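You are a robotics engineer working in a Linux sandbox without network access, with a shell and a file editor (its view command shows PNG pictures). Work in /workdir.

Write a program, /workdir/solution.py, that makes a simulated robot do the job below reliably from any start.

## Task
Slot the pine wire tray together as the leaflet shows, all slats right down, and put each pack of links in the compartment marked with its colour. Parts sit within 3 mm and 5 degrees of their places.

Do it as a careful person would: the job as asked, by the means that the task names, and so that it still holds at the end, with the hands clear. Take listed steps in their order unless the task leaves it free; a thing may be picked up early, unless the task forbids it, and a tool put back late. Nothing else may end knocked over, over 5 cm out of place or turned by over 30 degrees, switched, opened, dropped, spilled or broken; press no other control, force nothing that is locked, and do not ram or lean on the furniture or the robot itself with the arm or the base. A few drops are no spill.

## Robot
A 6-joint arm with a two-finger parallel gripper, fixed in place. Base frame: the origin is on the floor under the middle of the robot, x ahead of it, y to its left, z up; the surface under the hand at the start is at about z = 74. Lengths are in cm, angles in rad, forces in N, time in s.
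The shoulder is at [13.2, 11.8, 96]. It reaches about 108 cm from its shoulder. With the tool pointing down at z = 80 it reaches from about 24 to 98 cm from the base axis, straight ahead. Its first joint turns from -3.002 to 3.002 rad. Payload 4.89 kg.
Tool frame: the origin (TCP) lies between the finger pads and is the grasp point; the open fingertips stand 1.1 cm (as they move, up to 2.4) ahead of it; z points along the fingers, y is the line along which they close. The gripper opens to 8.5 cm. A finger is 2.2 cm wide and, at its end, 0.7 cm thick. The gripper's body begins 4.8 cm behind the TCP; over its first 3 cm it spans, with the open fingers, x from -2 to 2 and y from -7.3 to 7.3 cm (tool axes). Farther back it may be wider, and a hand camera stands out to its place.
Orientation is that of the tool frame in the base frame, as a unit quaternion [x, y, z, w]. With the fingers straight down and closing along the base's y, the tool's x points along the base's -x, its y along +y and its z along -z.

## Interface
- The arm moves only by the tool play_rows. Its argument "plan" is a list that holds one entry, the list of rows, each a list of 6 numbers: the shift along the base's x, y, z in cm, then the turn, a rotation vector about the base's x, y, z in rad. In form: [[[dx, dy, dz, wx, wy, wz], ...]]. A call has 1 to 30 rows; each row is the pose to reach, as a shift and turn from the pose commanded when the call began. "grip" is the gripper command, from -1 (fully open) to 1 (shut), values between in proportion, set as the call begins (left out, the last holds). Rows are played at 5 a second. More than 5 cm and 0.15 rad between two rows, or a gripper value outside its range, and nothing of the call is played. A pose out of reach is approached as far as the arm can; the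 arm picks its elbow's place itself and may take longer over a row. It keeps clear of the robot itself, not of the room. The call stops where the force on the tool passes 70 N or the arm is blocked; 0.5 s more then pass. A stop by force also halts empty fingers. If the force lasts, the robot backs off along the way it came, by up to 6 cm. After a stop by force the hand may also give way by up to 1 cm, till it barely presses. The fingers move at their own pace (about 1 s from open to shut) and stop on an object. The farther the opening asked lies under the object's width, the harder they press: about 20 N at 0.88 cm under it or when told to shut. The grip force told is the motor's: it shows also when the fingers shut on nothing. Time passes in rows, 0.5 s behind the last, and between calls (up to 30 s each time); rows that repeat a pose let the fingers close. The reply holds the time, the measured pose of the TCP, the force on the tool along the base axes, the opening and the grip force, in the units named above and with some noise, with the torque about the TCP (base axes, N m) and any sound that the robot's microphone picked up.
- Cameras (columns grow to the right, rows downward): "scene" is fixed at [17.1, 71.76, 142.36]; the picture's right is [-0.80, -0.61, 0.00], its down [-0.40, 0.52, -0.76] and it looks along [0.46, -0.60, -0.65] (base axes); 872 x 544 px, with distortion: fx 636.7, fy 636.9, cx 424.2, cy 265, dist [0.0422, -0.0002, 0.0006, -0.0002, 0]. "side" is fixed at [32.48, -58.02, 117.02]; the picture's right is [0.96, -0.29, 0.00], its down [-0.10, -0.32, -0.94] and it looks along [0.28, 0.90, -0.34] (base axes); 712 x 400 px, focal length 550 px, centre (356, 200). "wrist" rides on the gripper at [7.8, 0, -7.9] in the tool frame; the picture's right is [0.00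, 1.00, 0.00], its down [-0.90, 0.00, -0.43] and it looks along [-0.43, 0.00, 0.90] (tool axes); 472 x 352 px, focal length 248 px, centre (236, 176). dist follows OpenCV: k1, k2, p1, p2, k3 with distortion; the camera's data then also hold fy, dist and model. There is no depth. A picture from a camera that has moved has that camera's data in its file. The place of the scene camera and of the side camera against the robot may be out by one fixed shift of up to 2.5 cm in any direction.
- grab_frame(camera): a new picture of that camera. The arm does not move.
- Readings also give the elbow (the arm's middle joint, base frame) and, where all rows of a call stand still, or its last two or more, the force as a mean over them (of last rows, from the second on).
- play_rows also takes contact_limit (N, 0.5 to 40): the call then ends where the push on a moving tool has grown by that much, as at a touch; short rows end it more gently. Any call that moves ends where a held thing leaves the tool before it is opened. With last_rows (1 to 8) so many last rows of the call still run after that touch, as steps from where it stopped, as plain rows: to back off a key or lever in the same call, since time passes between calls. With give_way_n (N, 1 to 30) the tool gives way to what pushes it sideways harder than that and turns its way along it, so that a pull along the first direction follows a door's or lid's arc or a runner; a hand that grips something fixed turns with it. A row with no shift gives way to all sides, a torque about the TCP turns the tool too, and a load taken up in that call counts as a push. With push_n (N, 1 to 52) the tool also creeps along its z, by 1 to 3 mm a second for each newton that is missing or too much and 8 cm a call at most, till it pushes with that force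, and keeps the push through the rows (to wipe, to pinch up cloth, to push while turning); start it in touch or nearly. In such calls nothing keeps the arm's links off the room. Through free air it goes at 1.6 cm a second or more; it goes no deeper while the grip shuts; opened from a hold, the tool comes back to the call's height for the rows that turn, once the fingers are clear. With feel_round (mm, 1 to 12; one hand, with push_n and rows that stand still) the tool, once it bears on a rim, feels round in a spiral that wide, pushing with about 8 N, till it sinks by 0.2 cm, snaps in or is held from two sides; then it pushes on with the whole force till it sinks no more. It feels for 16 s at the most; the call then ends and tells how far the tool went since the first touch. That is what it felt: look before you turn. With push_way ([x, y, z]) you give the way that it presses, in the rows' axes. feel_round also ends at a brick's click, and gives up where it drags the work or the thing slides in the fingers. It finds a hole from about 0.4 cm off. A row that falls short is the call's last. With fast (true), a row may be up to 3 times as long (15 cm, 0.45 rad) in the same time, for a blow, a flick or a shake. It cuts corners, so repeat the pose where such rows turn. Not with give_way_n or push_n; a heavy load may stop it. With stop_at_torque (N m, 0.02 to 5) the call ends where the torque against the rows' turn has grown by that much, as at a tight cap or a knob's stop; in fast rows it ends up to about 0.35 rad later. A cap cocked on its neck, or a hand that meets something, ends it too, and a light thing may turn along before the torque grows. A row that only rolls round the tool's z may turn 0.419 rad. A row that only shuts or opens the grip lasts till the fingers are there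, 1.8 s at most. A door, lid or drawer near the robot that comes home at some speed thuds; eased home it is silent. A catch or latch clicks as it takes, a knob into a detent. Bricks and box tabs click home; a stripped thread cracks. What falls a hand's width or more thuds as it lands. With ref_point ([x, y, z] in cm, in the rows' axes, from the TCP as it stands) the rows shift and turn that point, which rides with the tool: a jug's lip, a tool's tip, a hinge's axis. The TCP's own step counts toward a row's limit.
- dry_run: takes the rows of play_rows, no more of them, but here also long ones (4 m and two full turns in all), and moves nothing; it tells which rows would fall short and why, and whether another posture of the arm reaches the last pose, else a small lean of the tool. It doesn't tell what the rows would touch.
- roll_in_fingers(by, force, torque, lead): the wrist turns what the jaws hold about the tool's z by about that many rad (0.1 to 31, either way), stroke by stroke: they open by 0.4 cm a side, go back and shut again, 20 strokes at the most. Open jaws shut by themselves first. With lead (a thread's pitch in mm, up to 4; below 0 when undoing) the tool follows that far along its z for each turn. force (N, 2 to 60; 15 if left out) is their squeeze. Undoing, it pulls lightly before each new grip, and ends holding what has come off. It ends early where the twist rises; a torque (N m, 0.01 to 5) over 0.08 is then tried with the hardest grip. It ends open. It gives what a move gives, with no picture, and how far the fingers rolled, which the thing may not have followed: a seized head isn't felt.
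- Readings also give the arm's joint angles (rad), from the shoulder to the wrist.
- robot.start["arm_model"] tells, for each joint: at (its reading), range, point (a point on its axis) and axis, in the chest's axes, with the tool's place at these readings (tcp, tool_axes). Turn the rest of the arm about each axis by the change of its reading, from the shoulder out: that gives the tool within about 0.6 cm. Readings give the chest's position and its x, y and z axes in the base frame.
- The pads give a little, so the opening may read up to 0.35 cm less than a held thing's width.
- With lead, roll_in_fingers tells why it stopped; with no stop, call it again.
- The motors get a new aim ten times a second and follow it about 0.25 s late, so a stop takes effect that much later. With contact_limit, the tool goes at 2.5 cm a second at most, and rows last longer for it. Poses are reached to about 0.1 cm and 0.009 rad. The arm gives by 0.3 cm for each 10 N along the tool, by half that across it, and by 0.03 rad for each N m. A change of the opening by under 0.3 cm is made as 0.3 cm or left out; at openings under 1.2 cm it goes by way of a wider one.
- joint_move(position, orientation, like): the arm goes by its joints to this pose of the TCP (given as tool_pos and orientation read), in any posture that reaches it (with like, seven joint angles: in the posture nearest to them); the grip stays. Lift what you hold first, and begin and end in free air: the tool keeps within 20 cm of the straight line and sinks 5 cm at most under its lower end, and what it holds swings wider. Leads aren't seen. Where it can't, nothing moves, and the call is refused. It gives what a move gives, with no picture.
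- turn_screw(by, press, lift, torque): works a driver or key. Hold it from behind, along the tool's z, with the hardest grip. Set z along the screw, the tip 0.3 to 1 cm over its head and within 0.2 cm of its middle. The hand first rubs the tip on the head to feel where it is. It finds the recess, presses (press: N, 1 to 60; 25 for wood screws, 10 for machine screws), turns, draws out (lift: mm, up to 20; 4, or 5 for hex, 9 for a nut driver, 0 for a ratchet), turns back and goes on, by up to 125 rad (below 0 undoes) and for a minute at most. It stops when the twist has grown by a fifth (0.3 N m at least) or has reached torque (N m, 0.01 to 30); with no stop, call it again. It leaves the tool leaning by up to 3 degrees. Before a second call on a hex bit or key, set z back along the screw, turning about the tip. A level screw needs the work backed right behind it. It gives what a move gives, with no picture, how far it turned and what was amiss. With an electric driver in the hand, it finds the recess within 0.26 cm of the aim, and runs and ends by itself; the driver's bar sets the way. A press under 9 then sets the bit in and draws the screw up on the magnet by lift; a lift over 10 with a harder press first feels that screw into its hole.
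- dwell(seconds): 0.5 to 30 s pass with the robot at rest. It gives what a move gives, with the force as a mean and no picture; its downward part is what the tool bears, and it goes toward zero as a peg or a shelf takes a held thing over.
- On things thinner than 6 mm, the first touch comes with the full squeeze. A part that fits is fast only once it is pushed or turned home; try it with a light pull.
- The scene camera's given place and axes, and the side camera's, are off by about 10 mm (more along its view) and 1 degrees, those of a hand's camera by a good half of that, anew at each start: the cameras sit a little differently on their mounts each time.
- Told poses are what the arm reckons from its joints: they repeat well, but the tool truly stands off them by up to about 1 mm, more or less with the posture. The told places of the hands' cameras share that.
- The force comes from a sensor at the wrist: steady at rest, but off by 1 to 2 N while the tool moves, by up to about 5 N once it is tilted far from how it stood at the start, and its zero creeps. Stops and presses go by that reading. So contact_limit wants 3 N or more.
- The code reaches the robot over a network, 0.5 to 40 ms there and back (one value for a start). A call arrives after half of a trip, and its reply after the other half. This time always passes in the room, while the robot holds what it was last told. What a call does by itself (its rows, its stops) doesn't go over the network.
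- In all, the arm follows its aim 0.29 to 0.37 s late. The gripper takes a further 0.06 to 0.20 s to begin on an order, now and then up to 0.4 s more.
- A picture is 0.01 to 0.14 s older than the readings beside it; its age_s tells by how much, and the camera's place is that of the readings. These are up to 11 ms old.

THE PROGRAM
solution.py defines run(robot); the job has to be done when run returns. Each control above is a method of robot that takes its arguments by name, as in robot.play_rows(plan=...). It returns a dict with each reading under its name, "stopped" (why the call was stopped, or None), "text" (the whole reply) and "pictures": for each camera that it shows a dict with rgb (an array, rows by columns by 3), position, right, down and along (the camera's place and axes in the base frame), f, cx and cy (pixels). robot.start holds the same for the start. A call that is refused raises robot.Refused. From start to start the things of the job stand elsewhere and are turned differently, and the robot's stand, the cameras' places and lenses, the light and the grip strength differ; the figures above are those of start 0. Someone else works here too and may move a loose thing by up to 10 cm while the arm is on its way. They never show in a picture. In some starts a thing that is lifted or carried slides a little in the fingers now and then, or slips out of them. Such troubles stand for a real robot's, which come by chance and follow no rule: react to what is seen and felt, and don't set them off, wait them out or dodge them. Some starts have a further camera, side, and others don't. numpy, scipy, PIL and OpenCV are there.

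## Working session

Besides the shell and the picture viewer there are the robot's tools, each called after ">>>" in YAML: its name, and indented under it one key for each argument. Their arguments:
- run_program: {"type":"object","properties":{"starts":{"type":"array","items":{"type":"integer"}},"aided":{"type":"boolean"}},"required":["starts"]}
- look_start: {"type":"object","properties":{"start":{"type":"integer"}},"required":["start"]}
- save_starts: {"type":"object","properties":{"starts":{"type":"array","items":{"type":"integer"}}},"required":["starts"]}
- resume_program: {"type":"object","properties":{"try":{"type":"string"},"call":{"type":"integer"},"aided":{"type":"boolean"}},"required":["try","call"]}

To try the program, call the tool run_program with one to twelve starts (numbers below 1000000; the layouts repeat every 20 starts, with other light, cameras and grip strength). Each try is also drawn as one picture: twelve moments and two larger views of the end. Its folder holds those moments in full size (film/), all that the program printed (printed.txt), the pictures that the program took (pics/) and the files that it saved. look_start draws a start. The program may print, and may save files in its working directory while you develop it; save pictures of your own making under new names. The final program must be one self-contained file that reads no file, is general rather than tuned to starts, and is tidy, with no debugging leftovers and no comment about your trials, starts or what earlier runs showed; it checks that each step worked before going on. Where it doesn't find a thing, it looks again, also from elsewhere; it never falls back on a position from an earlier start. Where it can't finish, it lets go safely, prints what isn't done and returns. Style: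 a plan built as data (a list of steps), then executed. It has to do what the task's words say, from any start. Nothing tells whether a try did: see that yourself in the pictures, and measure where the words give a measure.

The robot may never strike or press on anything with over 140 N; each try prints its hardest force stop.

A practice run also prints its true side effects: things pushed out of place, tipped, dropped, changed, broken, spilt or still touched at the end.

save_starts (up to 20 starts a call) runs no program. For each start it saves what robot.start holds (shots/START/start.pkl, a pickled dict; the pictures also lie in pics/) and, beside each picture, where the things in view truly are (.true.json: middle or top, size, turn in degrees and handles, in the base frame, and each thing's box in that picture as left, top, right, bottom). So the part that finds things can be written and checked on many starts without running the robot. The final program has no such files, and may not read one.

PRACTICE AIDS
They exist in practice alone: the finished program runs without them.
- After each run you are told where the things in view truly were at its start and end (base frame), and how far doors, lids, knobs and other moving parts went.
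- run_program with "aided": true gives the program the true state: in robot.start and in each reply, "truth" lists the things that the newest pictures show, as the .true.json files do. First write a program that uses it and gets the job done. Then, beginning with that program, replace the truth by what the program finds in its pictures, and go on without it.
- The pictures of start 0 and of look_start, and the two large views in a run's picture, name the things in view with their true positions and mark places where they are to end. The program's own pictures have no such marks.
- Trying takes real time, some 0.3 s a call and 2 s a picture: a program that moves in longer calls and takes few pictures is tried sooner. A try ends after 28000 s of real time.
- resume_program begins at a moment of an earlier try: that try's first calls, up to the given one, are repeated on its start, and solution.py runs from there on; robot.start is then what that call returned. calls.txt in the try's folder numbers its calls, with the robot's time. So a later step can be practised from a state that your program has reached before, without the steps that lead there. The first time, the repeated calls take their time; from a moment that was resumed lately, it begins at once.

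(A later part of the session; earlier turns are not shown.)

View /workdir/v/sc0.png

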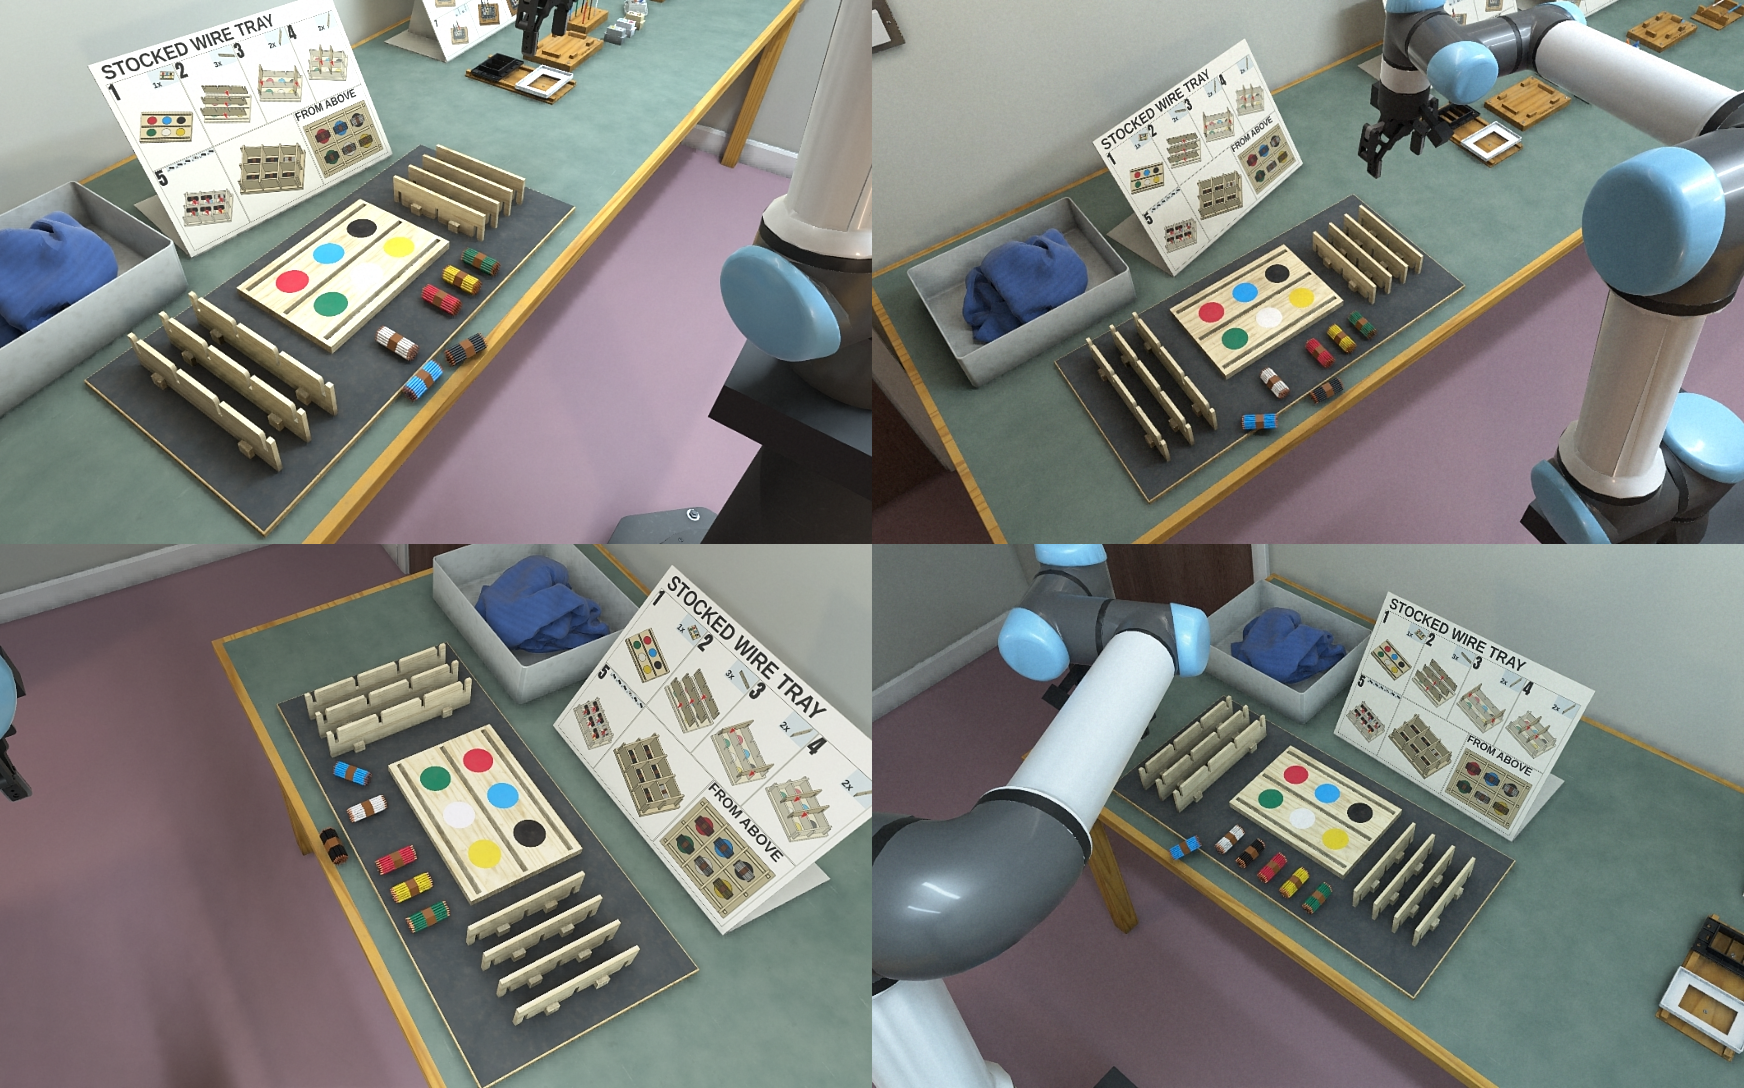

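View /workdir/v/sc1.png

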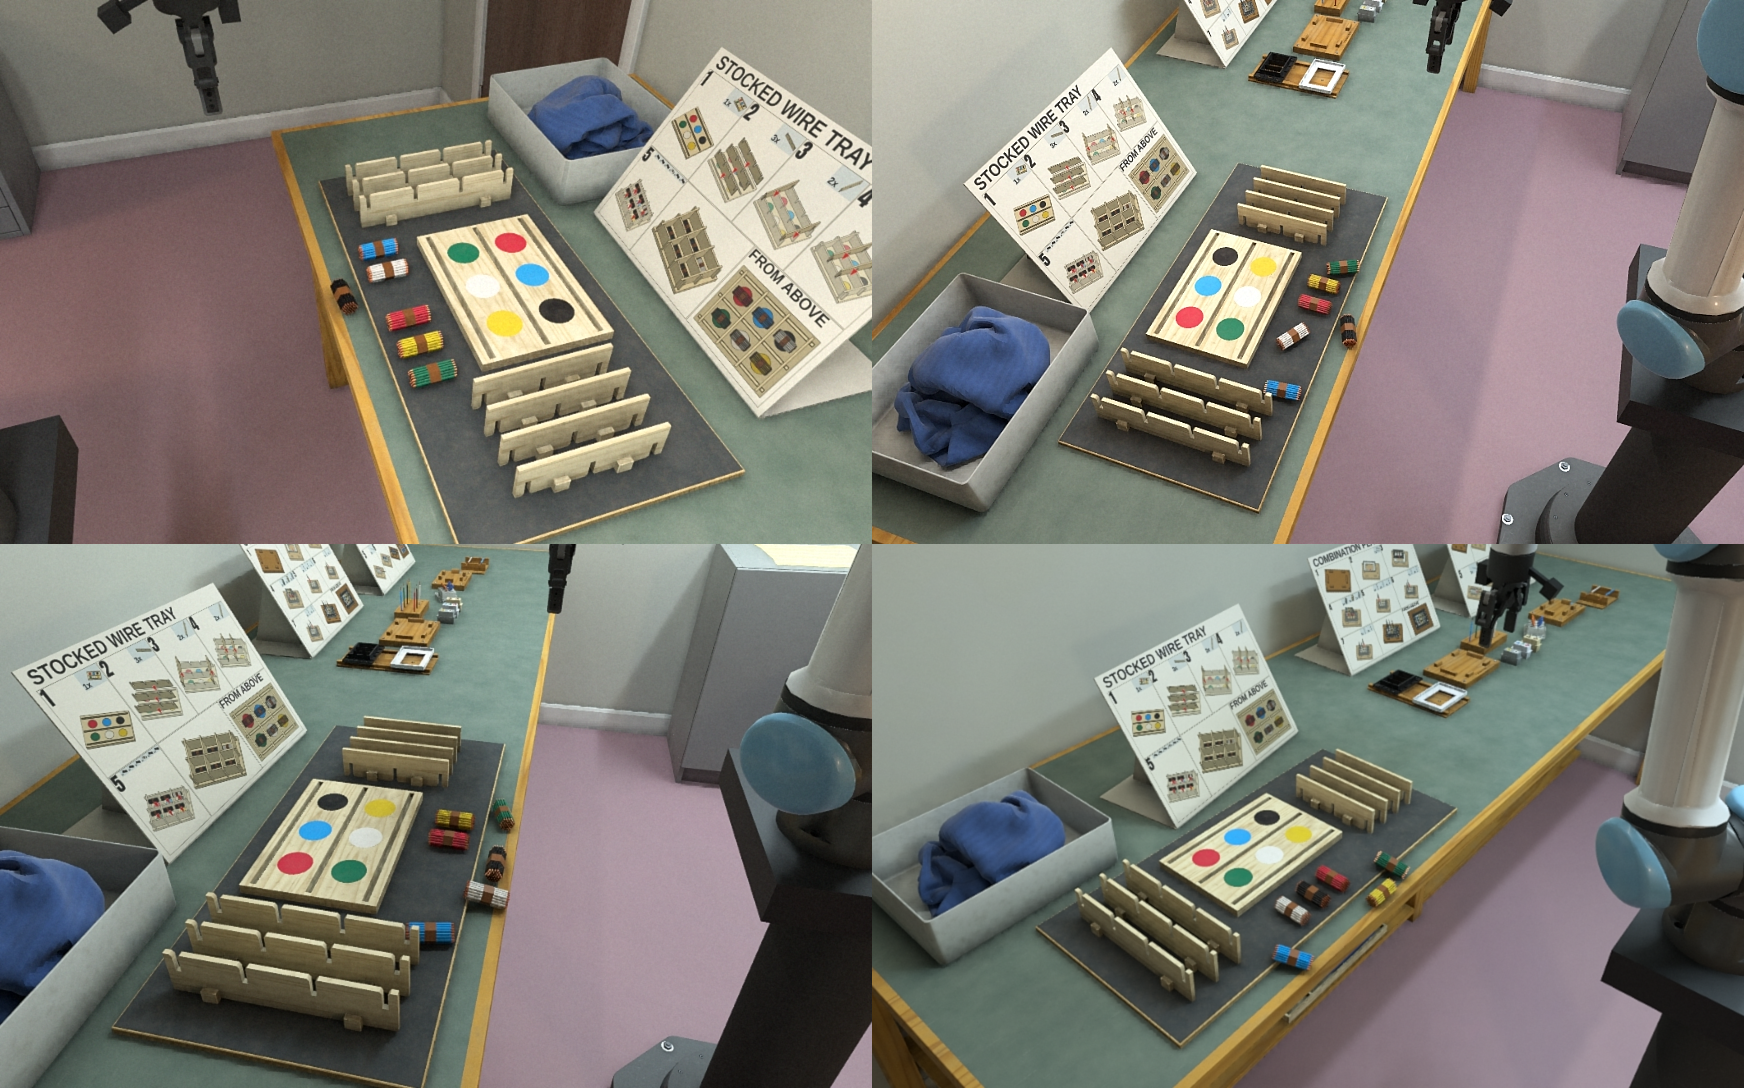

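View /workdir/v/sc2.png

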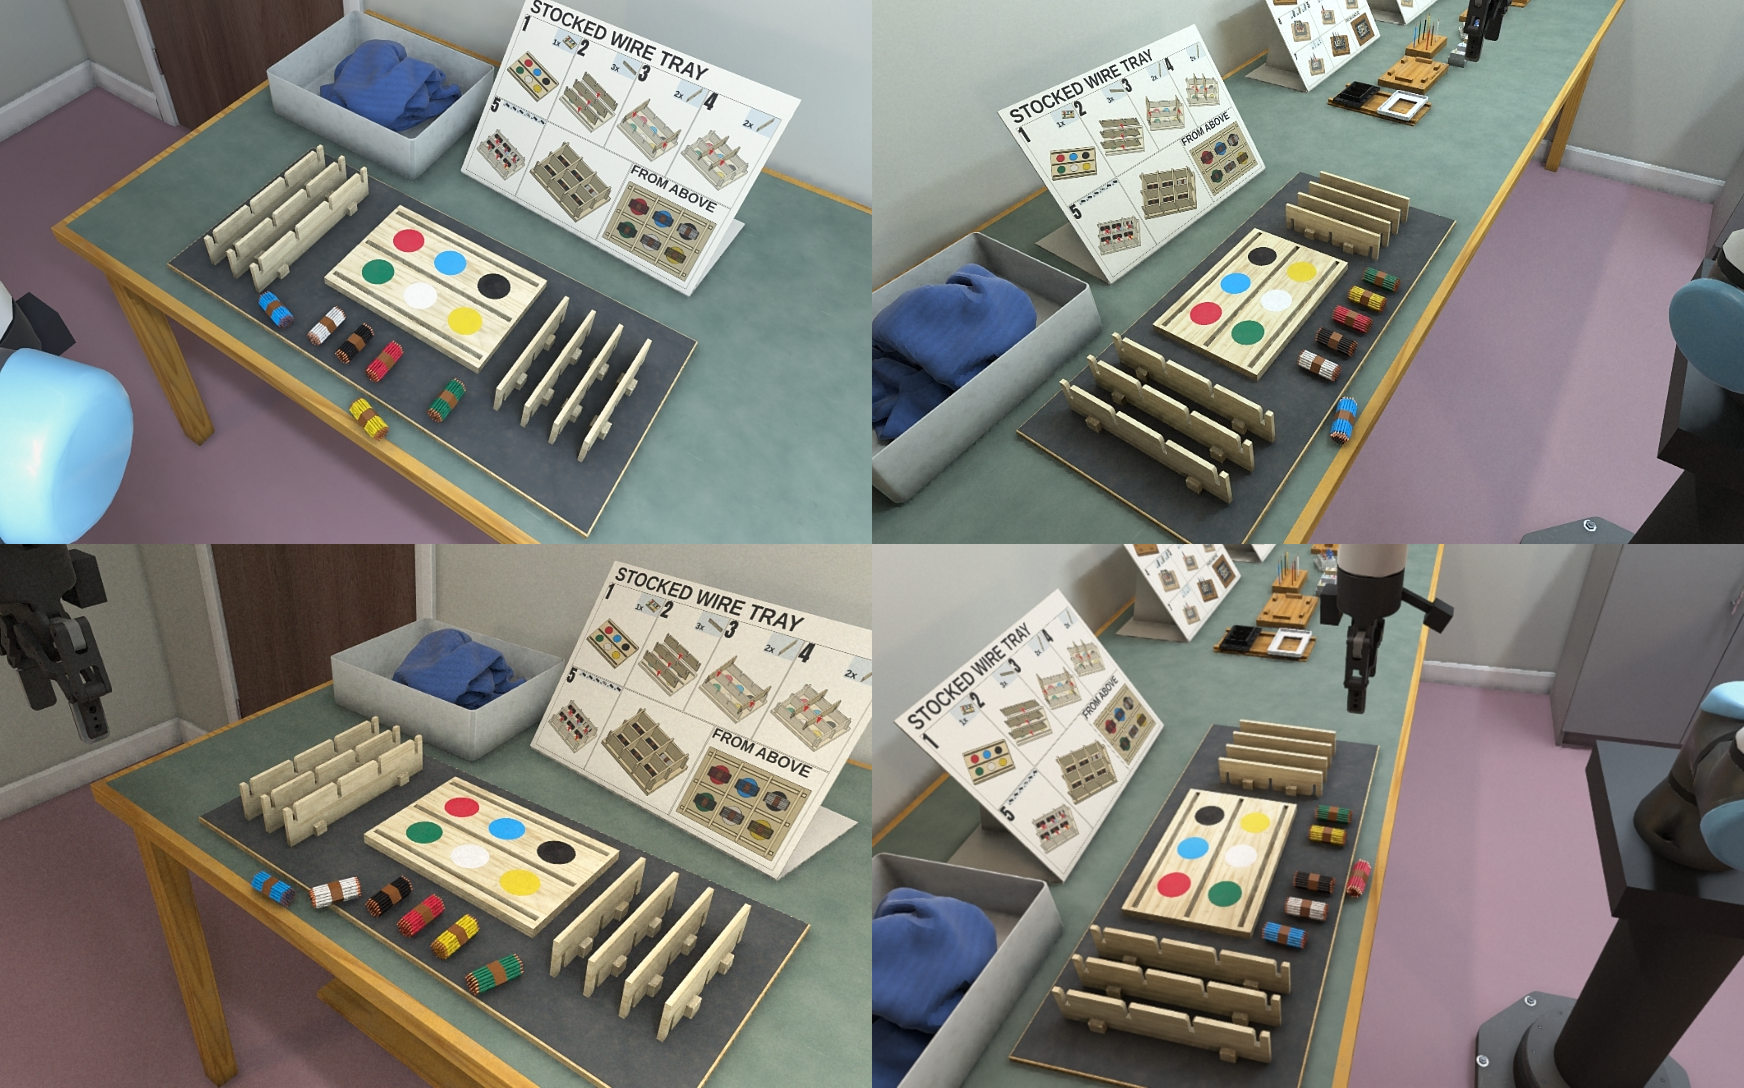

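```bash
cd /workdir; python3 -c "
import cv2,numpy as np
a=cv2.imread('shots/10/pics/000_scene.png')[10:350,520:872]
b=cv2.imread('shots/8/pics/000_scene.png')[0:340,455:807]
cv2.imwrite('v/a.png',cv2.resize(np.hstack([a,b]),None,fx=2.7,fy=2.7,interpolation=cv2.INTER_CUBIC))
"; python3 -c "
import json
for t in json.load(open('/workdir/shots/1/pics/000_wrist.true.json'))['things']: print(t)"
```

```text
{'name': 'long notched slat', 'centre': [69.5, 41.0, 77.9], 'size': [25.4, 0.6, 5.8], 'yaw': 0.0, 'tilt': 0, 'foot_top_z': [75.0, 80.8]}
{'name': 'long notched slat', 'centre': [69.5, 45.5, 77.9], 'size': [25.4, 0.6, 5.8], 'yaw': 0.0, 'tilt': 0, 'foot_top_z': [75.0, 80.8]}
{'name': 'long notched slat', 'centre': [69.5, 50.0, 77.9], 'size': [25.4, 0.6, 5.8], 'yaw': 0.0, 'tilt': 0, 'foot_top_z': [75.0, 80.8]}
{'name': 'short notched slat', 'centre': [69.5, 3.0, 77.5], 'size': [0.6, 17.8, 5.0], 'yaw': -90.0, 'tilt': 0, 'foot_top_z': [75.0, 80.0], 'box': [263, 92, 278, 213]}
{'name': 'short notched slat', 'centre': [69.5, -1.0, 77.5], 'size': [0.6, 17.8, 5.0], 'yaw': -90.0, 'tilt': 0, 'foot_top_z': [75.0, 80.0], 'box': [241, 92, 247, 213]}
{'name': 'short notched slat', 'centre': [69.5, -5.0, 77.5], 'size': [0.6, 17.8, 5.0], 'yaw': -90.0, 'tilt': 0, 'foot_top_z': [75.0, 80.0], 'box': [211, 92, 222, 213]}
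{'name': 'short notched slat', 'centre': [69.5, -9.0, 77.5], 'size': [0.6, 17.8, 5.0], 'yaw': -90.0, 'tilt': 0, 'foot_top_z': [75.0, 80.0], 'box': [180, 92, 199, 213]}
{'name': 'red link pack', 'centre': [57.5, 18.5, 76.1], 'size': [5.8, 2.6, 2.2], 'yaw': 0.0, 'tilt': 0, 'foot_top_z': [75.0, 77.2], 'box': [373, 46, 401, 93]}
{'name': 'blue link pack', 'centre': [53.1, 34.8, 76.1], 'size': [5.8, 2.6, 2.2], 'yaw': 55.0, 'tilt': 0, 'foot_top_z': [75.0, 77.2]}
{'name': 'black link pack', 'centre': [51.3, 22.0, 75.1], 'size': [5.8, 2.6, 2.2], 'yaw': 83.0, 'tilt': 0, 'foot_top_z': [74.0, 76.2], 'box': [395, 4, 451, 31]}
{'name': 'green link pack', 'centre': [57.5, 8.5, 76.1], 'size': [5.8, 2.6, 2.2], 'yaw': 0.0, 'tilt': 0, 'foot_top_z': [75.0, 77.2], 'box': [302, 46, 325, 93]}
{'name': 'white link pack', 'centre': [57.5, 28.5, 76.1], 'size': [5.8, 2.6, 2.2], 'yaw': 0.0, 'tilt': 0, 'foot_top_z': [75.0, 77.2], 'box': [443, 46, 472, 93]}
{'name': 'yellow link pack', 'centre': [57.5, 13.5, 76.1], 'size': [5.8, 2.6, 2.2], 'yaw': 0.0, 'tilt': 0, 'foot_top_z': [75.0, 77.2], 'box': [338, 46, 363, 93]}
{'name': 'grooved pine floor', 'centre': [73.0, 21.0, 75.7], 'size': [26.6, 18.4, 1.4], 'yaw': -90.0, 'tilt': 0, 'foot_top_z': [75.0, 76.4], 'box': [290, 114, 472, 221]}
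{'name': 'tray kit board', 'centre': [69.5, 21.0, 75.3], 'size': [70.0, 33.0, 2.6], 'yaw': -90.0, 'tilt': 0, 'foot_top_z': [74.0, 76.6], 'box': [149, 33, 472, 233]}
```

View /workdir/v/a.png

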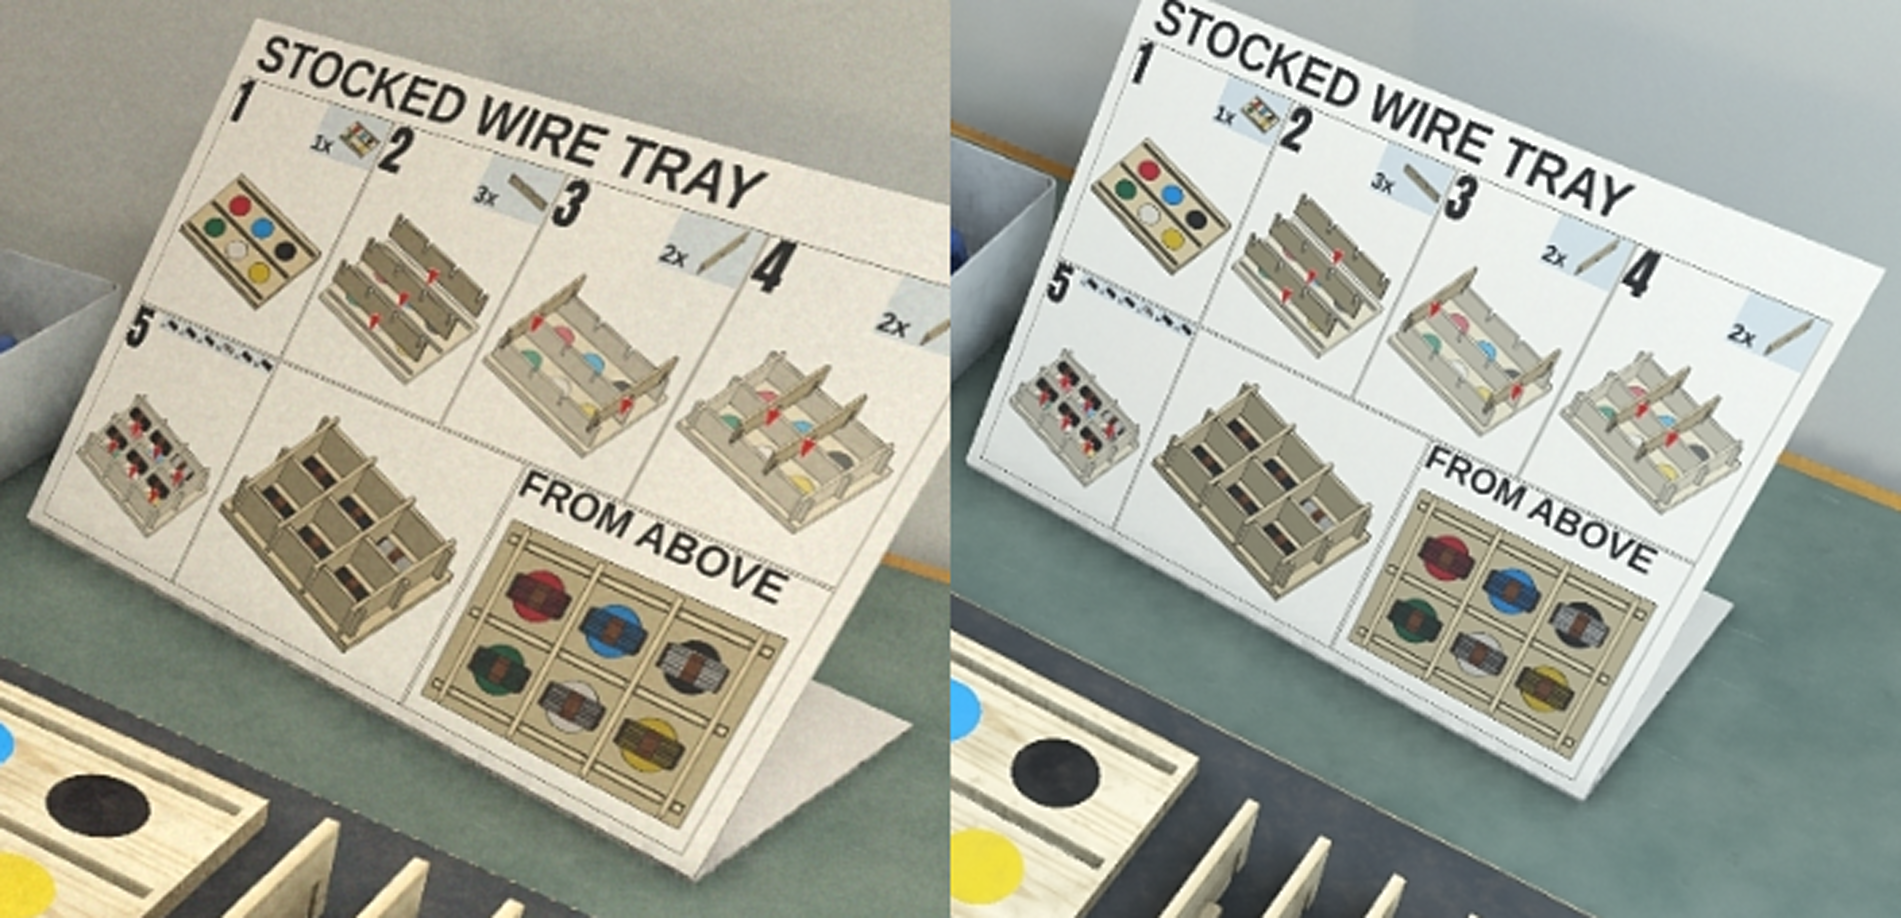

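>>> look_start:
  start: 17

```text
t: 0.0
tool_pos: [55.78, 5.64, 102.83]
orientation: [0.0, 1.0, 0.0, 0.0]
contact_force: [0.0, 0.0, 0.0]
moment: [0.0, 0.0, 0.0]
grip_width: 8.52
gripper_force: 0.0
joint angles: [-0.159, 0.019, 0.0, 1.848, 1.868, 1.571, -0.159]
elbow: [6.91, 0.59, 138.51]
chest position: [-0.03, -0.0, 95.99]
chest axes: [[1.0, 0.0004, 0.0], [-0.0004, 1.0, 0.0], [0.0, 0.0, 1.0]]
pictures: runs/002_start17/pics/000_scene.png, runs/002_start17/pics/000_wrist.png, runs/002_start17/pics/000_side.png
```

View /workdir/runs/002_start17/pics/000_scene.png

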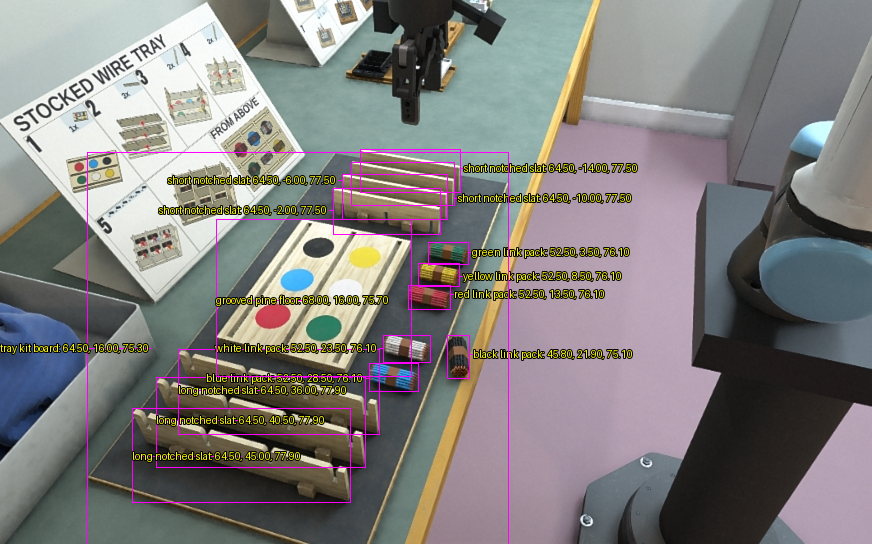

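```bash
cd /workdir; python3 -c "
import cv2,numpy as np
a=cv2.imread('shots/17/pics/000_wrist.png')
cv2.imwrite('v/a.png',cv2.resize(a,None,fx=3,fy=3,interpolation=cv2.INTER_CUBIC))
"; ls -R runs
```

```text
runs:
002_start17

runs/002_start17:
pics

runs/002_start17/pics:
000_scene.json
000_scene.png
000_side.json
000_side.png
000_wrist.json
000_wrist.png
```

View /workdir/v/a.png

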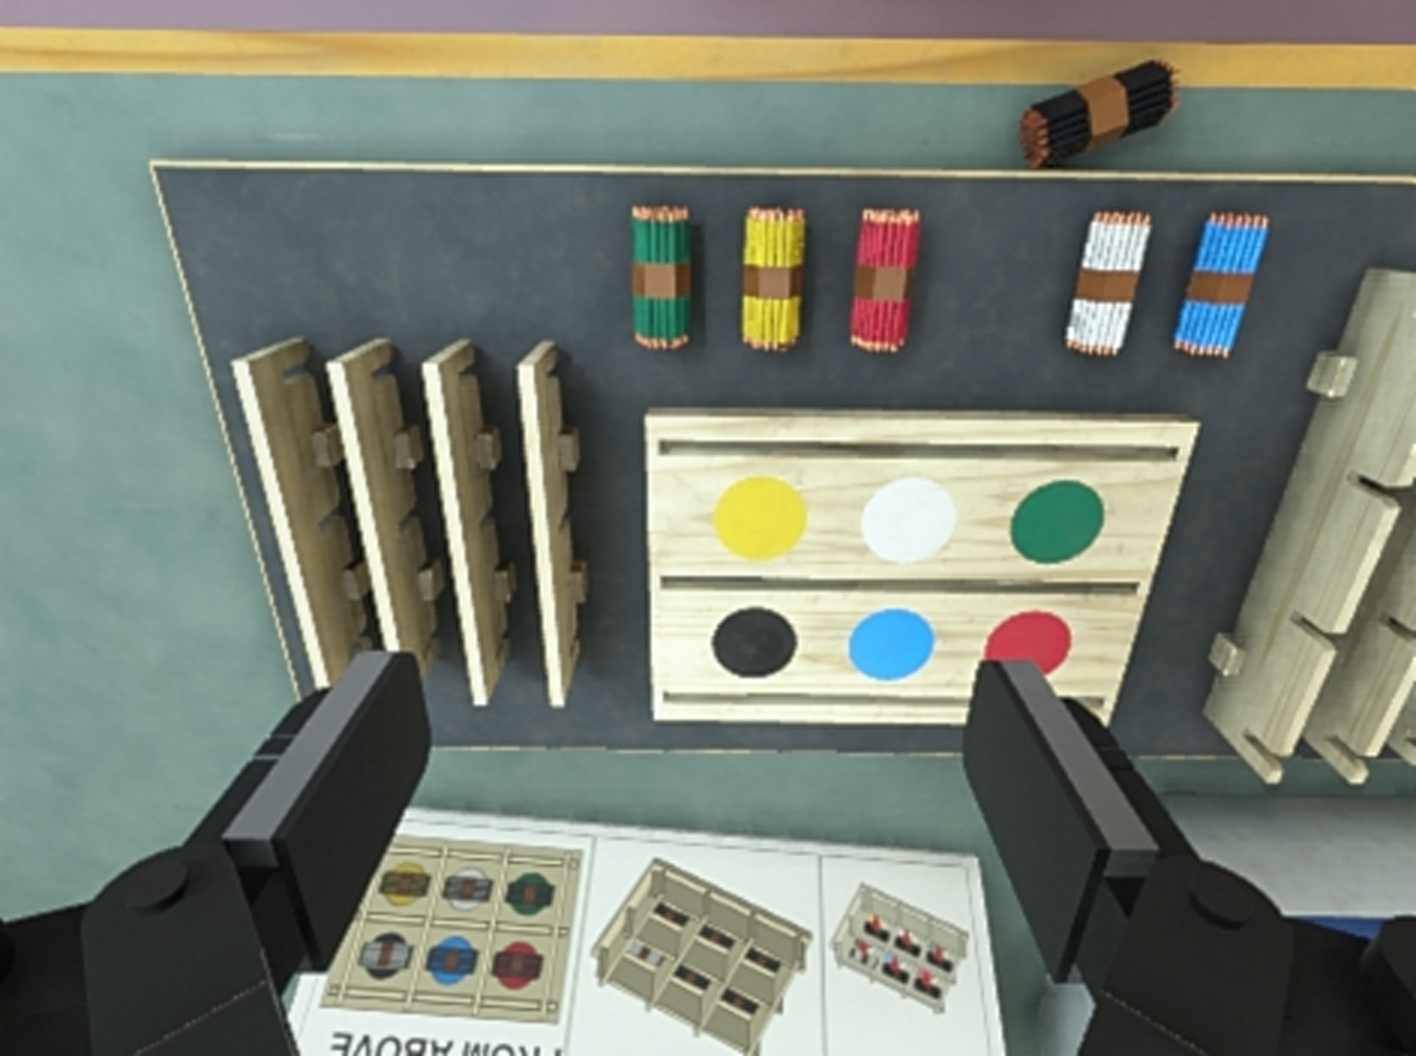

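```bash
cd /workdir; cat > base.py <<'E'
import numpy as np, pickle, time
from scipy.spatial.transform import Rotation as Rot
DOWN = Rot.from_quat([0,1,0,0])
def ori(yaw=0., pitch=0., roll=0.):
    "deg; yaw about base z; pitch about tool y; roll about tool x"
    return Rot.from_euler('z',yaw,degrees=True)*DOWN*Rot.from_euler('y',pitch,degrees=True)*Rot.from_euler('x',roll,degrees=True)
class Arm:
    def __init__(s, robot):
        s.r=robot; s.last=robot.start; s.sync(); s.log=[]
    def sync(s):
        s.p=np.array(s.last['tool_pos'],float); s.R=Rot.from_quat(s.last['orientation'])
    def go(s,p=None,R=None,step=4.,turn=.14,hold=1,show=False,**kw):
        p=s.p if p is None else np.array(p,float); R=s.R if R is None else R
        while True:
            d=p-s.p; w=(R*s.R.inv()).as_rotvec()
            n=max(1,int(np.ceil(max(np.linalg.norm(d)/step,np.linalg.norm(w)/turn))))
            m=min(n,30-hold)
            rows=[list(map(float,np.r_[d,w]*k/n)) for k in range(1,m+1)]
            if m==n: rows+= [rows[-1]]*hold
            s.last=s.r.play_rows(plan=[rows],**kw)
            if show: print(s.last['text'])
            if s.last['stopped']:
                print('STOP',s.last['stopped']); s.sync(); return s.last
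            s.p=s.p+d*m/n; s.R=Rot.from_rotvec(w*m/n)*s.R
            if m==n: return s.last
    def st(s,tag=''):
        l=s.last
        print(tag,'t',l['t'],'cmd',np.round(s.p,2),'err',np.round(np.array(l['tool_pos'])-s.p,2),'rot',np.round((Rot.from_quat(l['orientation'])*s.R.inv()).as_rotvec(),3),'F',l['contact_force'],'M',l['moment'],'w',l['grip_width'],l['gripper_force'])
    def snap(s,cam='wrist'):
        o=s.r.grab_frame(camera=cam); s.log.append(o); return o
    def save(s): pickle.dump(s.log,open('log.pkl','wb'))
E
cat base.py > solution.py; cat >> solution.py <<'E'
def run(robot):
    a=Arm(robot)
    F=np.array([68,21,76.4])
    o=a.go(F+[-10,0,25],ori(0),show=True); print(o.keys(), o['pictures'].keys() if 'pictures' in o else None); a.st()
    o=a.snap(); print(o.keys(), o['text']); print({k:v for k,v in o['pictures']['wrist'].items() if k!='rgb'})
    for p,R in [(F+[-4,0,14],ori(0)),(F+[0,-4,14],ori(90)),(F+[0,-4,20],ori(90,15)),(F+[-4,0,18],ori(0,0,15)),(F+[0,4,14],ori(-90)),(F+[0,8,20],ori(-90,-15)),
                (F+[0,-8,4],ori(-90)),(F+[0,14,8],ori(-90,20)),(F+[0,0,4],ori(0)),(F+[4,0,6],ori(0,25)),
                ([64.5,41,90],ori(0)),([64.5,41,84],ori(0)),([64.5,33,86],ori(90)),([64.5,33,82],ori(90,-30)),([56,36,82],ori(90,-30)),
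                ([64.5,21,90],ori(0)),([64.5,10,82],ori(-90,-30)),([59,8,81],ori(-90,-30)),([64.5,3,90],ori(0)),([64.5,3,83.5],ori(0)),([52.5,13.5,88],ori(0)),([52.5,13.5,81],ori(0)),([48,22,86],ori(90))]:
        a.go(p,R,hold=2); a.st(); a.snap()
    a.snap('scene'); a.snap('side')
    a.go([55,20,95],ori(0))
    for g in (-0.5,0,0.3,0.5,0.6,0.7,0.8,1):
        a.go(grip=g,hold=5); a.st(str(g)); a.snap()
    print(robot.dry_run(plan=[[[40,6,-15,0,0,0]]])['text'])
    a.save()
E
```

```text
(no output)
```

```bash
cd /workdir; python3 -c "
from base import *
for a in [(0,0,0),(90,15),(90,-30),(0,25),(-90,-30)]:
    R=ori(*a); print(a,'z',R.apply([0,0,1]).round(2),'cam',R.apply([7.8,0,-7.9]).round(1),'look',R.apply([-.43,0,.9]).round(2))
"
```

```text
(0, 0, 0) z [ 0.  0. -1.] cam [-7.8  0.   7.9] look [ 0.43  0.   -0.9 ]
(90, 15) z [-0.   -0.26 -0.97] cam [-0.  -5.5  9.6] look [ 0.    0.18 -0.98]
(90, -30) z [ 0.    0.5  -0.87] cam [ -0.  -10.7   2.9] look [ 0.    0.82 -0.56]
(0, 25) z [-0.42  0.   -0.91] cam [-3.7  0.  10.5] look [ 0.01  0.   -1.  ]
(-90, -30) z [ 0.   -0.5  -0.87] cam [-0.  10.7  2.9] look [ 0.   -0.82 -0.56]
```

>>> run_program:
  starts: [0]
  aided: true

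```text
start 0: the program ran to its end; ended at 81 s after 68 calls; force stops 0; side effects: none; picture: runs/003_start0/film.png
truly, at the start (base frame, cm): long notched slat middle [64.5, 41.0, 77.9], turned 0.0 degrees; long notched slat middle [64.5, 45.5, 77.9], turned 0.0 degrees; long notched slat middle [64.5, 50.0, 77.9], turned 0.0 degrees; short notched slat middle [64.5, 3.0, 77.5], turned -90.0 degrees; short notched slat middle [64.5, -1.0, 77.5], turned -90.0 degrees; short notched slat middle [64.5, -5.0, 77.5], turned -90.0 degrees; short notched slat middle [64.5, -9.0, 77.5], turned -90.0 degrees; red link pack middle [52.5, 18.5, 76.1], turned 0.0 degrees; blue link pack middle [46.6, 30.6, 75.1], turned 89.0 degrees; black link pack middle [45.1, 23.2, 75.1], turned 71.0 degrees; green link pack middle [52.5, 8.5, 76.1], turned 0.0 degrees; white link pack middle [52.5, 28.5, 76.1], turned 0.0 degrees; yellow link pack middle [52.5, 13.5, 76.1], turned 0.0 degrees; white face plate middle [74.0, -49.5, 75.7], turned -90.0 degrees
truly, at the end (base frame, cm): long notched slat middle [64.5, 41.0, 77.9], turned 0.0 degrees; long notched slat middle [64.5, 45.5, 77.9], turned 0.0 degrees; long notched slat middle [64.5, 50.0, 77.9], turned 0.0 degrees; short notched slat middle [64.5, 3.0, 77.5], turned -90.0 degrees; short notched slat middle [64.5, -1.0, 77.5], turned -90.0 degrees; short notched slat middle [64.5, -5.0, 77.5], turned -90.0 degrees; short notched slat middle [64.5, -9.0, 77.5], turned -90.0 degrees; red link pack middle [52.5, 18.5, 76.1], turned 0.0 degrees; blue link pack middle [46.6, 30.6, 75.1], turned 89.0 degrees; black link pack middle [45.1, 23.2, 75.1], turned 71.0 degrees; green link pack middle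 [52.5, 8.5, 76.1], turned 0.0 degrees; white link pack middle [52.5, 28.5, 76.1], turned 0.0 degrees; yellow link pack middle [52.5, 13.5, 76.1], turned 0.0 degrees; tray kit board middle [64.5, 21.0, 75.3], turned -90.0 degrees; grooved pine floor middle [68.0, 21.0, 75.7], turned -90.0 degrees; wire tray leaflet middle [96.1, 10.8, 87.3], turned -99.0 degrees
0.04, -0.04] w 8.51 0.1
 t 39.7 cmd [56. 36. 82.] err [-0.03 -0.02 -0.03] rot [-0.001  0.001  0.003] F [0.3, 0.3, 0.8] M [-0.08, 0.03, 0.0] w 8.51 0.0
 t 43.2 cmd [64.5 21.  90. ] err [-0.01  0.    0.  ] rot [-0.002 -0.     0.   ] F [0.1, 0.5, -0.2] M [-0.09, 0.02, -0.01] w 8.51 0.0
 t 46.7 cmd [64.5 10.  82. ] err [ 0.   -0.02  0.03] rot [ 0.003  0.    -0.   ] F [-0.1, 1.0, -0.7] M [-0.19, 0.0, 0.05] w 8.51 0.1
 t 48.2 cmd [59.  8. 81.] err [-0.02 -0.03  0.02] rot [0.003 0.    0.   ] F [0.0, 0.8, -0.7] M [-0.15, 0.01, 0.02] w 8.51 0.1
 t 51.8 cmd [64.5  3.  90. ] err [ 0.01 -0.01  0.01] rot [-0.    -0.002 -0.002] F [-0.1, 0.4, -0.5] M [-0.08, -0.01, 0.0] w 8.51 0.1
 t 53.3 cmd [64.5  3.  83.5] err [ 0.04  0.   -0.04] rot [-0.    -0.002 -0.004] F [0.3, 0.5, 0.2] M [-0.08, 0.04, 0.0] w 8.51 0.1
 t 55.4 cmd [52.5 13.5 88. ] err [-0.02 -0.03 -0.01] rot [ 0.    -0.002 -0.004] F [0.0, -0.1, 0.2] M [0.02, -0.01, -0.01] w 8.51 0.0
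 t 57.0 cmd [52.5 13.5 81. ] err [ 0.   -0.04 -0.04] rot [ 0.    -0.002 -0.004] F [-0.2, 0.2, 0.5] M [-0.05, -0.03, 0.02] w 8.51 0.0
 t 60.5 cmd [48. 22. 86.] err [-0.04 -0.02  0.03] rot [-0.001 -0.001 -0.003] F [0.2, 0.1, -0.1] M [-0.02, 0.01, 0.0] w 8.51 0.0
-0.5 t 66.2 cmd [55. 20. 95.] err [ 0.01 -0.01 -0.02] rot [-0.002  0.    -0.002] F [-0.1, 0.5, -0.2] M [-0.08, -0.02, -0.01] w 6.45 0.0
0 t 68.5 cmd [55. 20. 95.] err [ 0.   -0.01 -0.02] rot [-0.002  0.    -0.002] F [-0.3, 0.3, -0.2] M [-0.06, -0.04, 0.0] w 4.25 0.0
0.3 t 70.9 cmd [55. 20. 95.] err [ 0.01 -0.01 -0.02] rot [-0.002  0.    -0.002] F [-0.1, 0.5, 0.0] M [-0.08, -0.02, -0.01] w 3.04 0.0
0.5 t 73.0 cmd [55. 20. 95.] err [ 0.01 -0.01 -0.02] rot [-0.002  0.    -0.002] F [0.0, 0.3, -0.3] M [-0.05, 0.0, -0.01] w 2.11 0.1
0.6 t 75.1 cmd [55. 20. 95.] err [ 0.    0.   -0.02] rot [-0.002  0.    -0.002] F [-0.1, 0.3, -0.3] M [-0.06, -0.02, -0.01] w 1.72 0.0
0.7 t 77.3 cmd [55. 20. 95.] err [ 0.01 -0.01 -0.02] rot [-0.002  0.    -0.002] F [-0.2, 0.2, -0.2] M [-0.04, -0.03, -0.01] w 1.23 0.1
0.8 t 79.2 cmd [55. 20. 95.] err [ 0.01  0.   -0.02] rot [-0.002  0.    -0.002] F [-0.2, 0.4, -0.3] M [-0.07, -0.04, -0.01] w 0.88 0.1
1 t 81.3 cmd [55. 20. 95.] err [ 0.   -0.01 -0.02] rot [-0.002  0.    -0.002] F [0.1, 0.3, -0.1] M [-0.05, 0.01, -0.01] w 0.0 16.6
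would fall short: row 1 (row 1: joint 3 at its end (1 is at the shoulder); short by 0.4 cm and 0.0 rad; no clear posture reaches the last pose from here; it does with the tool turned by [0.367, -0.367, 0.0] rad about the base axes)
```

```bash
cd /workdir; ls runs/003_start0 runs/003_start0/pics | head -30; head -60 runs/003_start0/printed.txt | cut -c1-400; head -5 runs/003_start0/calls.txt | cut -c1-200
cat > mont.py <<'E'
import cv2,numpy as np,sys
def mont(ims,cols,out='v/a.png',sc=1):
    ims=[cv2.resize(i,None,fx=sc,fy=sc,interpolation=cv2.INTER_CUBIC) for i in ims]
    h=max(i.shape[0] for i in ims); w=max(i.shape[1] for i in ims)
    ims=[np.pad(i,((0,h-i.shape[0]),(0,w-i.shape[1]),(0,0))) for i in ims]
    while len(ims)%cols: ims.append(ims[0]*0)
    cv2.imwrite(out,np.vstack([np.hstack(ims[i:i+cols]) for i in range(0,len(ims),cols)]))
if __name__=='__main__':
    mont([cv2.imread(f) for f in sys.argv[3:]],int(sys.argv[1]),sc=float(sys.argv[2]))
E
python3 -c "
import pickle;from mont import *
L=pickle.load(open('runs/003_start0/log.pkl','rb'))
ims=[o['pictures']['wrist']['rgb'][...,::-1] for o in L if 'wrist' in o['pictures']]
mont(ims[:12],4,'v/a.png');mont(ims[12:24],4,'v/b.png')"
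```

```text
runs/003_start0:
calls.txt
film
film.png
log.pkl
pics
printed.txt
solution.py

runs/003_start0/pics:
000_scene.json
000_scene.png
000_side.json
000_side.png
000_wrist.json
000_wrist.png
002_wrist.json
002_wrist.png
004_wrist.json
004_wrist.png
007_wrist.json
007_wrist.png
009_wrist.json
009_wrist.png
012_wrist.json
012_wrist.png
014_wrist.json
014_wrist.png
017_wrist.json
017_wrist.png
t: 2.9
tool_pos: [57.98, 20.98, 101.41]
orientation: [0.0, 1.0, 0.0, 0.0]
contact_force: [-0.1, 0.1, 0.2]
moment: [-0.02, -0.03, 0.0]
grip_width: 8.51
gripper_force: 0.0
joint angles: [0.141, 0.169, 0.0, 1.719, 1.89, 1.571, 0.141]
elbow: [12.99, 1.7, 137.9]
joints allow a turn about the tool's z of: [2.793, -3.142]
chest position: [0.03, -0.01, 96.02]
chest axes: [[1.0, 0.0001, 0.0], [-0.0001, 1.0, 0.0], [0.0, 0.0, 1.0]]
dict_keys(['stopped', 'text', 't', 'tool_pos', 'orientation', 'contact_force', 'moment', 'grip_width', 'gripper_force', 'joint angles', 'elbow', "joints allow a turn about the tool's z of", 'chest position', 'chest axes', 'truth', 'pictures']) dict_keys([])
 t 2.9 cmd [ 58.   21.  101.4] err [-0.02 -0.02  0.01] rot [0. 0. 0.] F [-0.1, 0.1, 0.2] M [-0.02, -0.03, 0.0] w 8.51 0.0
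dict_keys(['stopped', 'text', 'taken', 'truth', 'pictures']) taken
{'position': array([ 50.17,  20.93, 109.3 ]), 'right': array([-1.4e-03,  1.0e+00, -3.0e-04]), 'down': array([0.9021, 0.0014, 0.4313]), 'along': array([ 4.313e-01,  3.000e-04, -9.021e-01]), 'f': 248.2, 'cx': 236.0, 'cy': 176.0, 'age_s': 0.035}
 t 4.9 cmd [64.  21.  90.4] err [ 0.03 -0.03 -0.03] rot [0. 0. 0.] F [0.0, 0.5, 0.3] M [-0.08, 0.0, -0.01] w 8.51 0.0
 t 8.4 cmd [68.  17.  90.4] err [-0.01 -0.05  0.03] rot [-0.004 -0.001 -0.003] F [0.0, 0.5, 0.1] M [-0.09, 0.0, -0.02] w 8.51 0.0
 t 9.9 cmd [68.  17.  96.4] err [0.03 0.01 0.04] rot [-0.001 -0.002 -0.003] F [-0.4, 0.3, -0.7] M [-0.08, -0.06, 0.01] w 8.51 0.1
 t 13.4 cmd [64.  21.  94.4] err [ 0.   -0.04 -0.03] rot [0.001 0.    0.002] F [0.0, 0.6, -0.2] M [-0.1, -0.01, 0.02] w 8.51 0.0
 t 17.0 cmd [68.  25.  90.4] err [ 0.02 -0.04 -0.02] rot [-0.     0.003  0.003] F [-0.2, -0.1, 0.3] M [0.0, -0.04, -0.01] w 8.51 0.1
 t 18.5 cmd [68.  29.  96.4] err [-0.02  0.    0.02] rot [-0.002  0.     0.003] F [-0.5, 0.1, -0.9] M [-0.06, -0.09, 0.02] w 8.51 0.0
 t 20.9 cmd [68.  13.  80.4] err [-0.05  0.   -0.01] rot [-0.001 -0.001  0.001] F [0.0, 0.4, 0.0] M [-0.07, 0.0, 0.01] w 8.51 0.0
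 t 23.2 cmd [68.  35.  84.4] err [-0.01 -0.01 -0.03] rot [0.004 0.002 0.003] F [0.0, -0.4, 0.6] M [0.02, -0.01, -0.03] w 8.51 0.0
 t 26.7 cmd [68.  21.  80.4] err [0.   0.   0.05] rot [ 0.002  0.    -0.002] F [0.0, 0.7, -0.5] M [-0.13, -0.01, 0.0] w 8.51 0.1
 t 28.6 cmd [72.  21.  82.4] err [-0.03 -0.01 -0.06] rot [-0.002 -0.001 -0.002] F [0.0, -0.4, 0.6] M [0.05, -0.07, -0.01] w 8.51 0.0
 t 30.9 cmd [64.5 41.  90. ] err [ 0.   -0.03  0.01] rot [-0.     0.002 -0.004] F [0.3, -0.1, -0.1] M [0.02, 0.04, -0.02] w 8.51 0.1
 t 32.5 cmd [64.5 41.  84. ] err [ 0.03  0.   -0.01] rot [ 0.     0.002 -0.004] F [0.3, 0.2, 0.5] M [-0.03, 0.03, 0.01] w 8.51 0.0
 t 36.0 cmd [64.5 33.  86. ] err [ 0.02 -0.04 -0.06] rot [-0.001 -0.001  0.   ] F [-0.2, 0.8, 0.1] M [-0.12, -0.03, -0.01] w 8.51 0.1
 t 37.9 cmd [64.5 33.  82. ] err [-0.03 -0.02  0.02] rot [-0.001  0.001  0.003] F [-0.2, 0.3, 1.1] M [-0.11, -0.04, -0.04] w 8.51 0.1
 t 39.7 cmd [56. 36. 82.] err [-0.03 -0.02 -0.03] rot [-0.001  0.001  0.003] F [0.3, 0.3, 0.8] M [-0.08, 0.03, 0.0] w 8.51 0.0
 t 43.2 cmd [64.5 21.  90. ] err [-0.01  0.    0.  ] rot [-0.002 -0.     0.   ] F [0.1, 0.5, -0.2] M [-0.09, 0.02, -0.01] w 8.51 0.0
 t 46.7 cmd [64.5 10.  82. ] err [ 0.   -0.02  0.03] rot [ 0.003  0.    -0.   ] F [-0.1, 1.0, -0.7] M [-0.19, 0.0, 0.05] w 8.51 0.1
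 t 48.2 cmd [59.  8. 81.] err [-0.02 -0.03  0.02] rot [0.003 0.    0.   ] F [0.0, 0.8, -0.7] M [-0.15, 0.01, 0.02] w 8.51 0.1
 t 51.8 cmd [64.5  3.  90. ] err [ 0.01 -0.01  0.01] rot [-0.    -0.002 -0.002] F [-0.1, 0.4, -0.5] M [-0.08, -0.01, 0.0] w 8.51 0.1
 t 53.3 cmd [64.5  3.  83.5] err [ 0.04  0.   -0.04] rot [-0.    -0.002 -0.004] F [0.3, 0.5, 0.2] M [-0.08, 0.04, 0.0] w 8.51 0.1
 t 55.4 cmd [52.5 13.5 88. ] err [-0.02 -0.03 -0.01] rot [ 0.    -0.002 -0.004] F [0.0, -0.1, 0.2] M [0.02, -0.01, -0.01] w 8.51 0.0
 t 57.0 cmd [52.5 13.5 81. ] err [ 0.   -0.04 -0.04] rot [ 0.    -0.002 -0.004] F [-0.2, 0.2, 0.5] M [-0.05, -0.03, 0.02] w 8.51 0.0
 t 60.5 cmd [48. 22. 86.] err [-0.04 -0.02  0.03] rot [-0.001 -0.001 -0.003] F [0.2, 0.1, -0.1] M [-0.02, 0.01, 0.0] w 8.51 0.0
-0.5 t 66.2 cmd [55. 20. 95.] err [ 0.01 -0.01 -0.02] rot [-0.002  0.    -0.002] F [-0.1, 0.5, -0.2] M [-0.08, -0.02, -0.01] w 6.45 0.0
0 t 68.5 cmd [55. 20. 95.] err [ 0.   -0.01 -0.02] rot [-0.002  0.    -0.002] F [-0.3, 0.3, -0.2] M [-0.06, -0.04, 0.0] w 4.25 0.0
0.3 t 70.9 cmd [55. 20. 95.] err [ 0.01 -0.01 -0.02] rot [-0.002  0.    -0.002] F [-0.1, 0.5, 0.0] M [-0.08, -0.02, -0.01] w 3.04 0.0
0.5 t 73.0 cmd [55. 20. 95.] err [ 0.01 -0.01 -0.02] rot [-0.002  0.    -0.002] F [0.0, 0.3, -0.3] M [-0.05, 0.0, -0.01] w 2.11 0.1
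0.6 t 75.1 cmd [55. 20. 95.] err [ 0.    0.   -0.02] rot [-0.002  0.    -0.002] F [-0.1, 0.3, -0.3] M [-0.06, -0.02, -0.01] w 1.72 0.0
0.7 t 77.3 cmd [55. 20. 95.] err [ 0.01 -0.01 -0.02] rot [-0.002  0.    -0.002] F [-0.2, 0.2, -0.2] M [-0.04, -0.03, -0.01] w 1.23 0.1
0.8 t 79.2 cmd [55. 20. 95.] err [ 0.01  0.   -0.02] rot [-0.002  0.    -0.002] F [-0.2, 0.4, -0.3] M [-0.07, -0.04, -0.01] w 0.88 0.1
1 t 81.3 cmd [55. 20. 95.] err [ 0.   -0.01 -0.02] rot [-0.002  0.    -0.002] F [0.1, 0.3, -0.1] M [-0.05, 0.01, -0.01] w 0.0 16.6
would fall short: row 1 (row 1: joint 3 at its end (1 is at the shoulder); short by 0.4 cm and 0.0 rad; no clear posture reaches the last pose from here; it does with the tool turned by [0.367, -0.367, 0.0] rad about the base axes)
1 2.9 s play_rows
2 3.0 s grab_frame
3 4.9 s play_rows
4 4.9 s grab_frame
5 8.4 s play_rows
```

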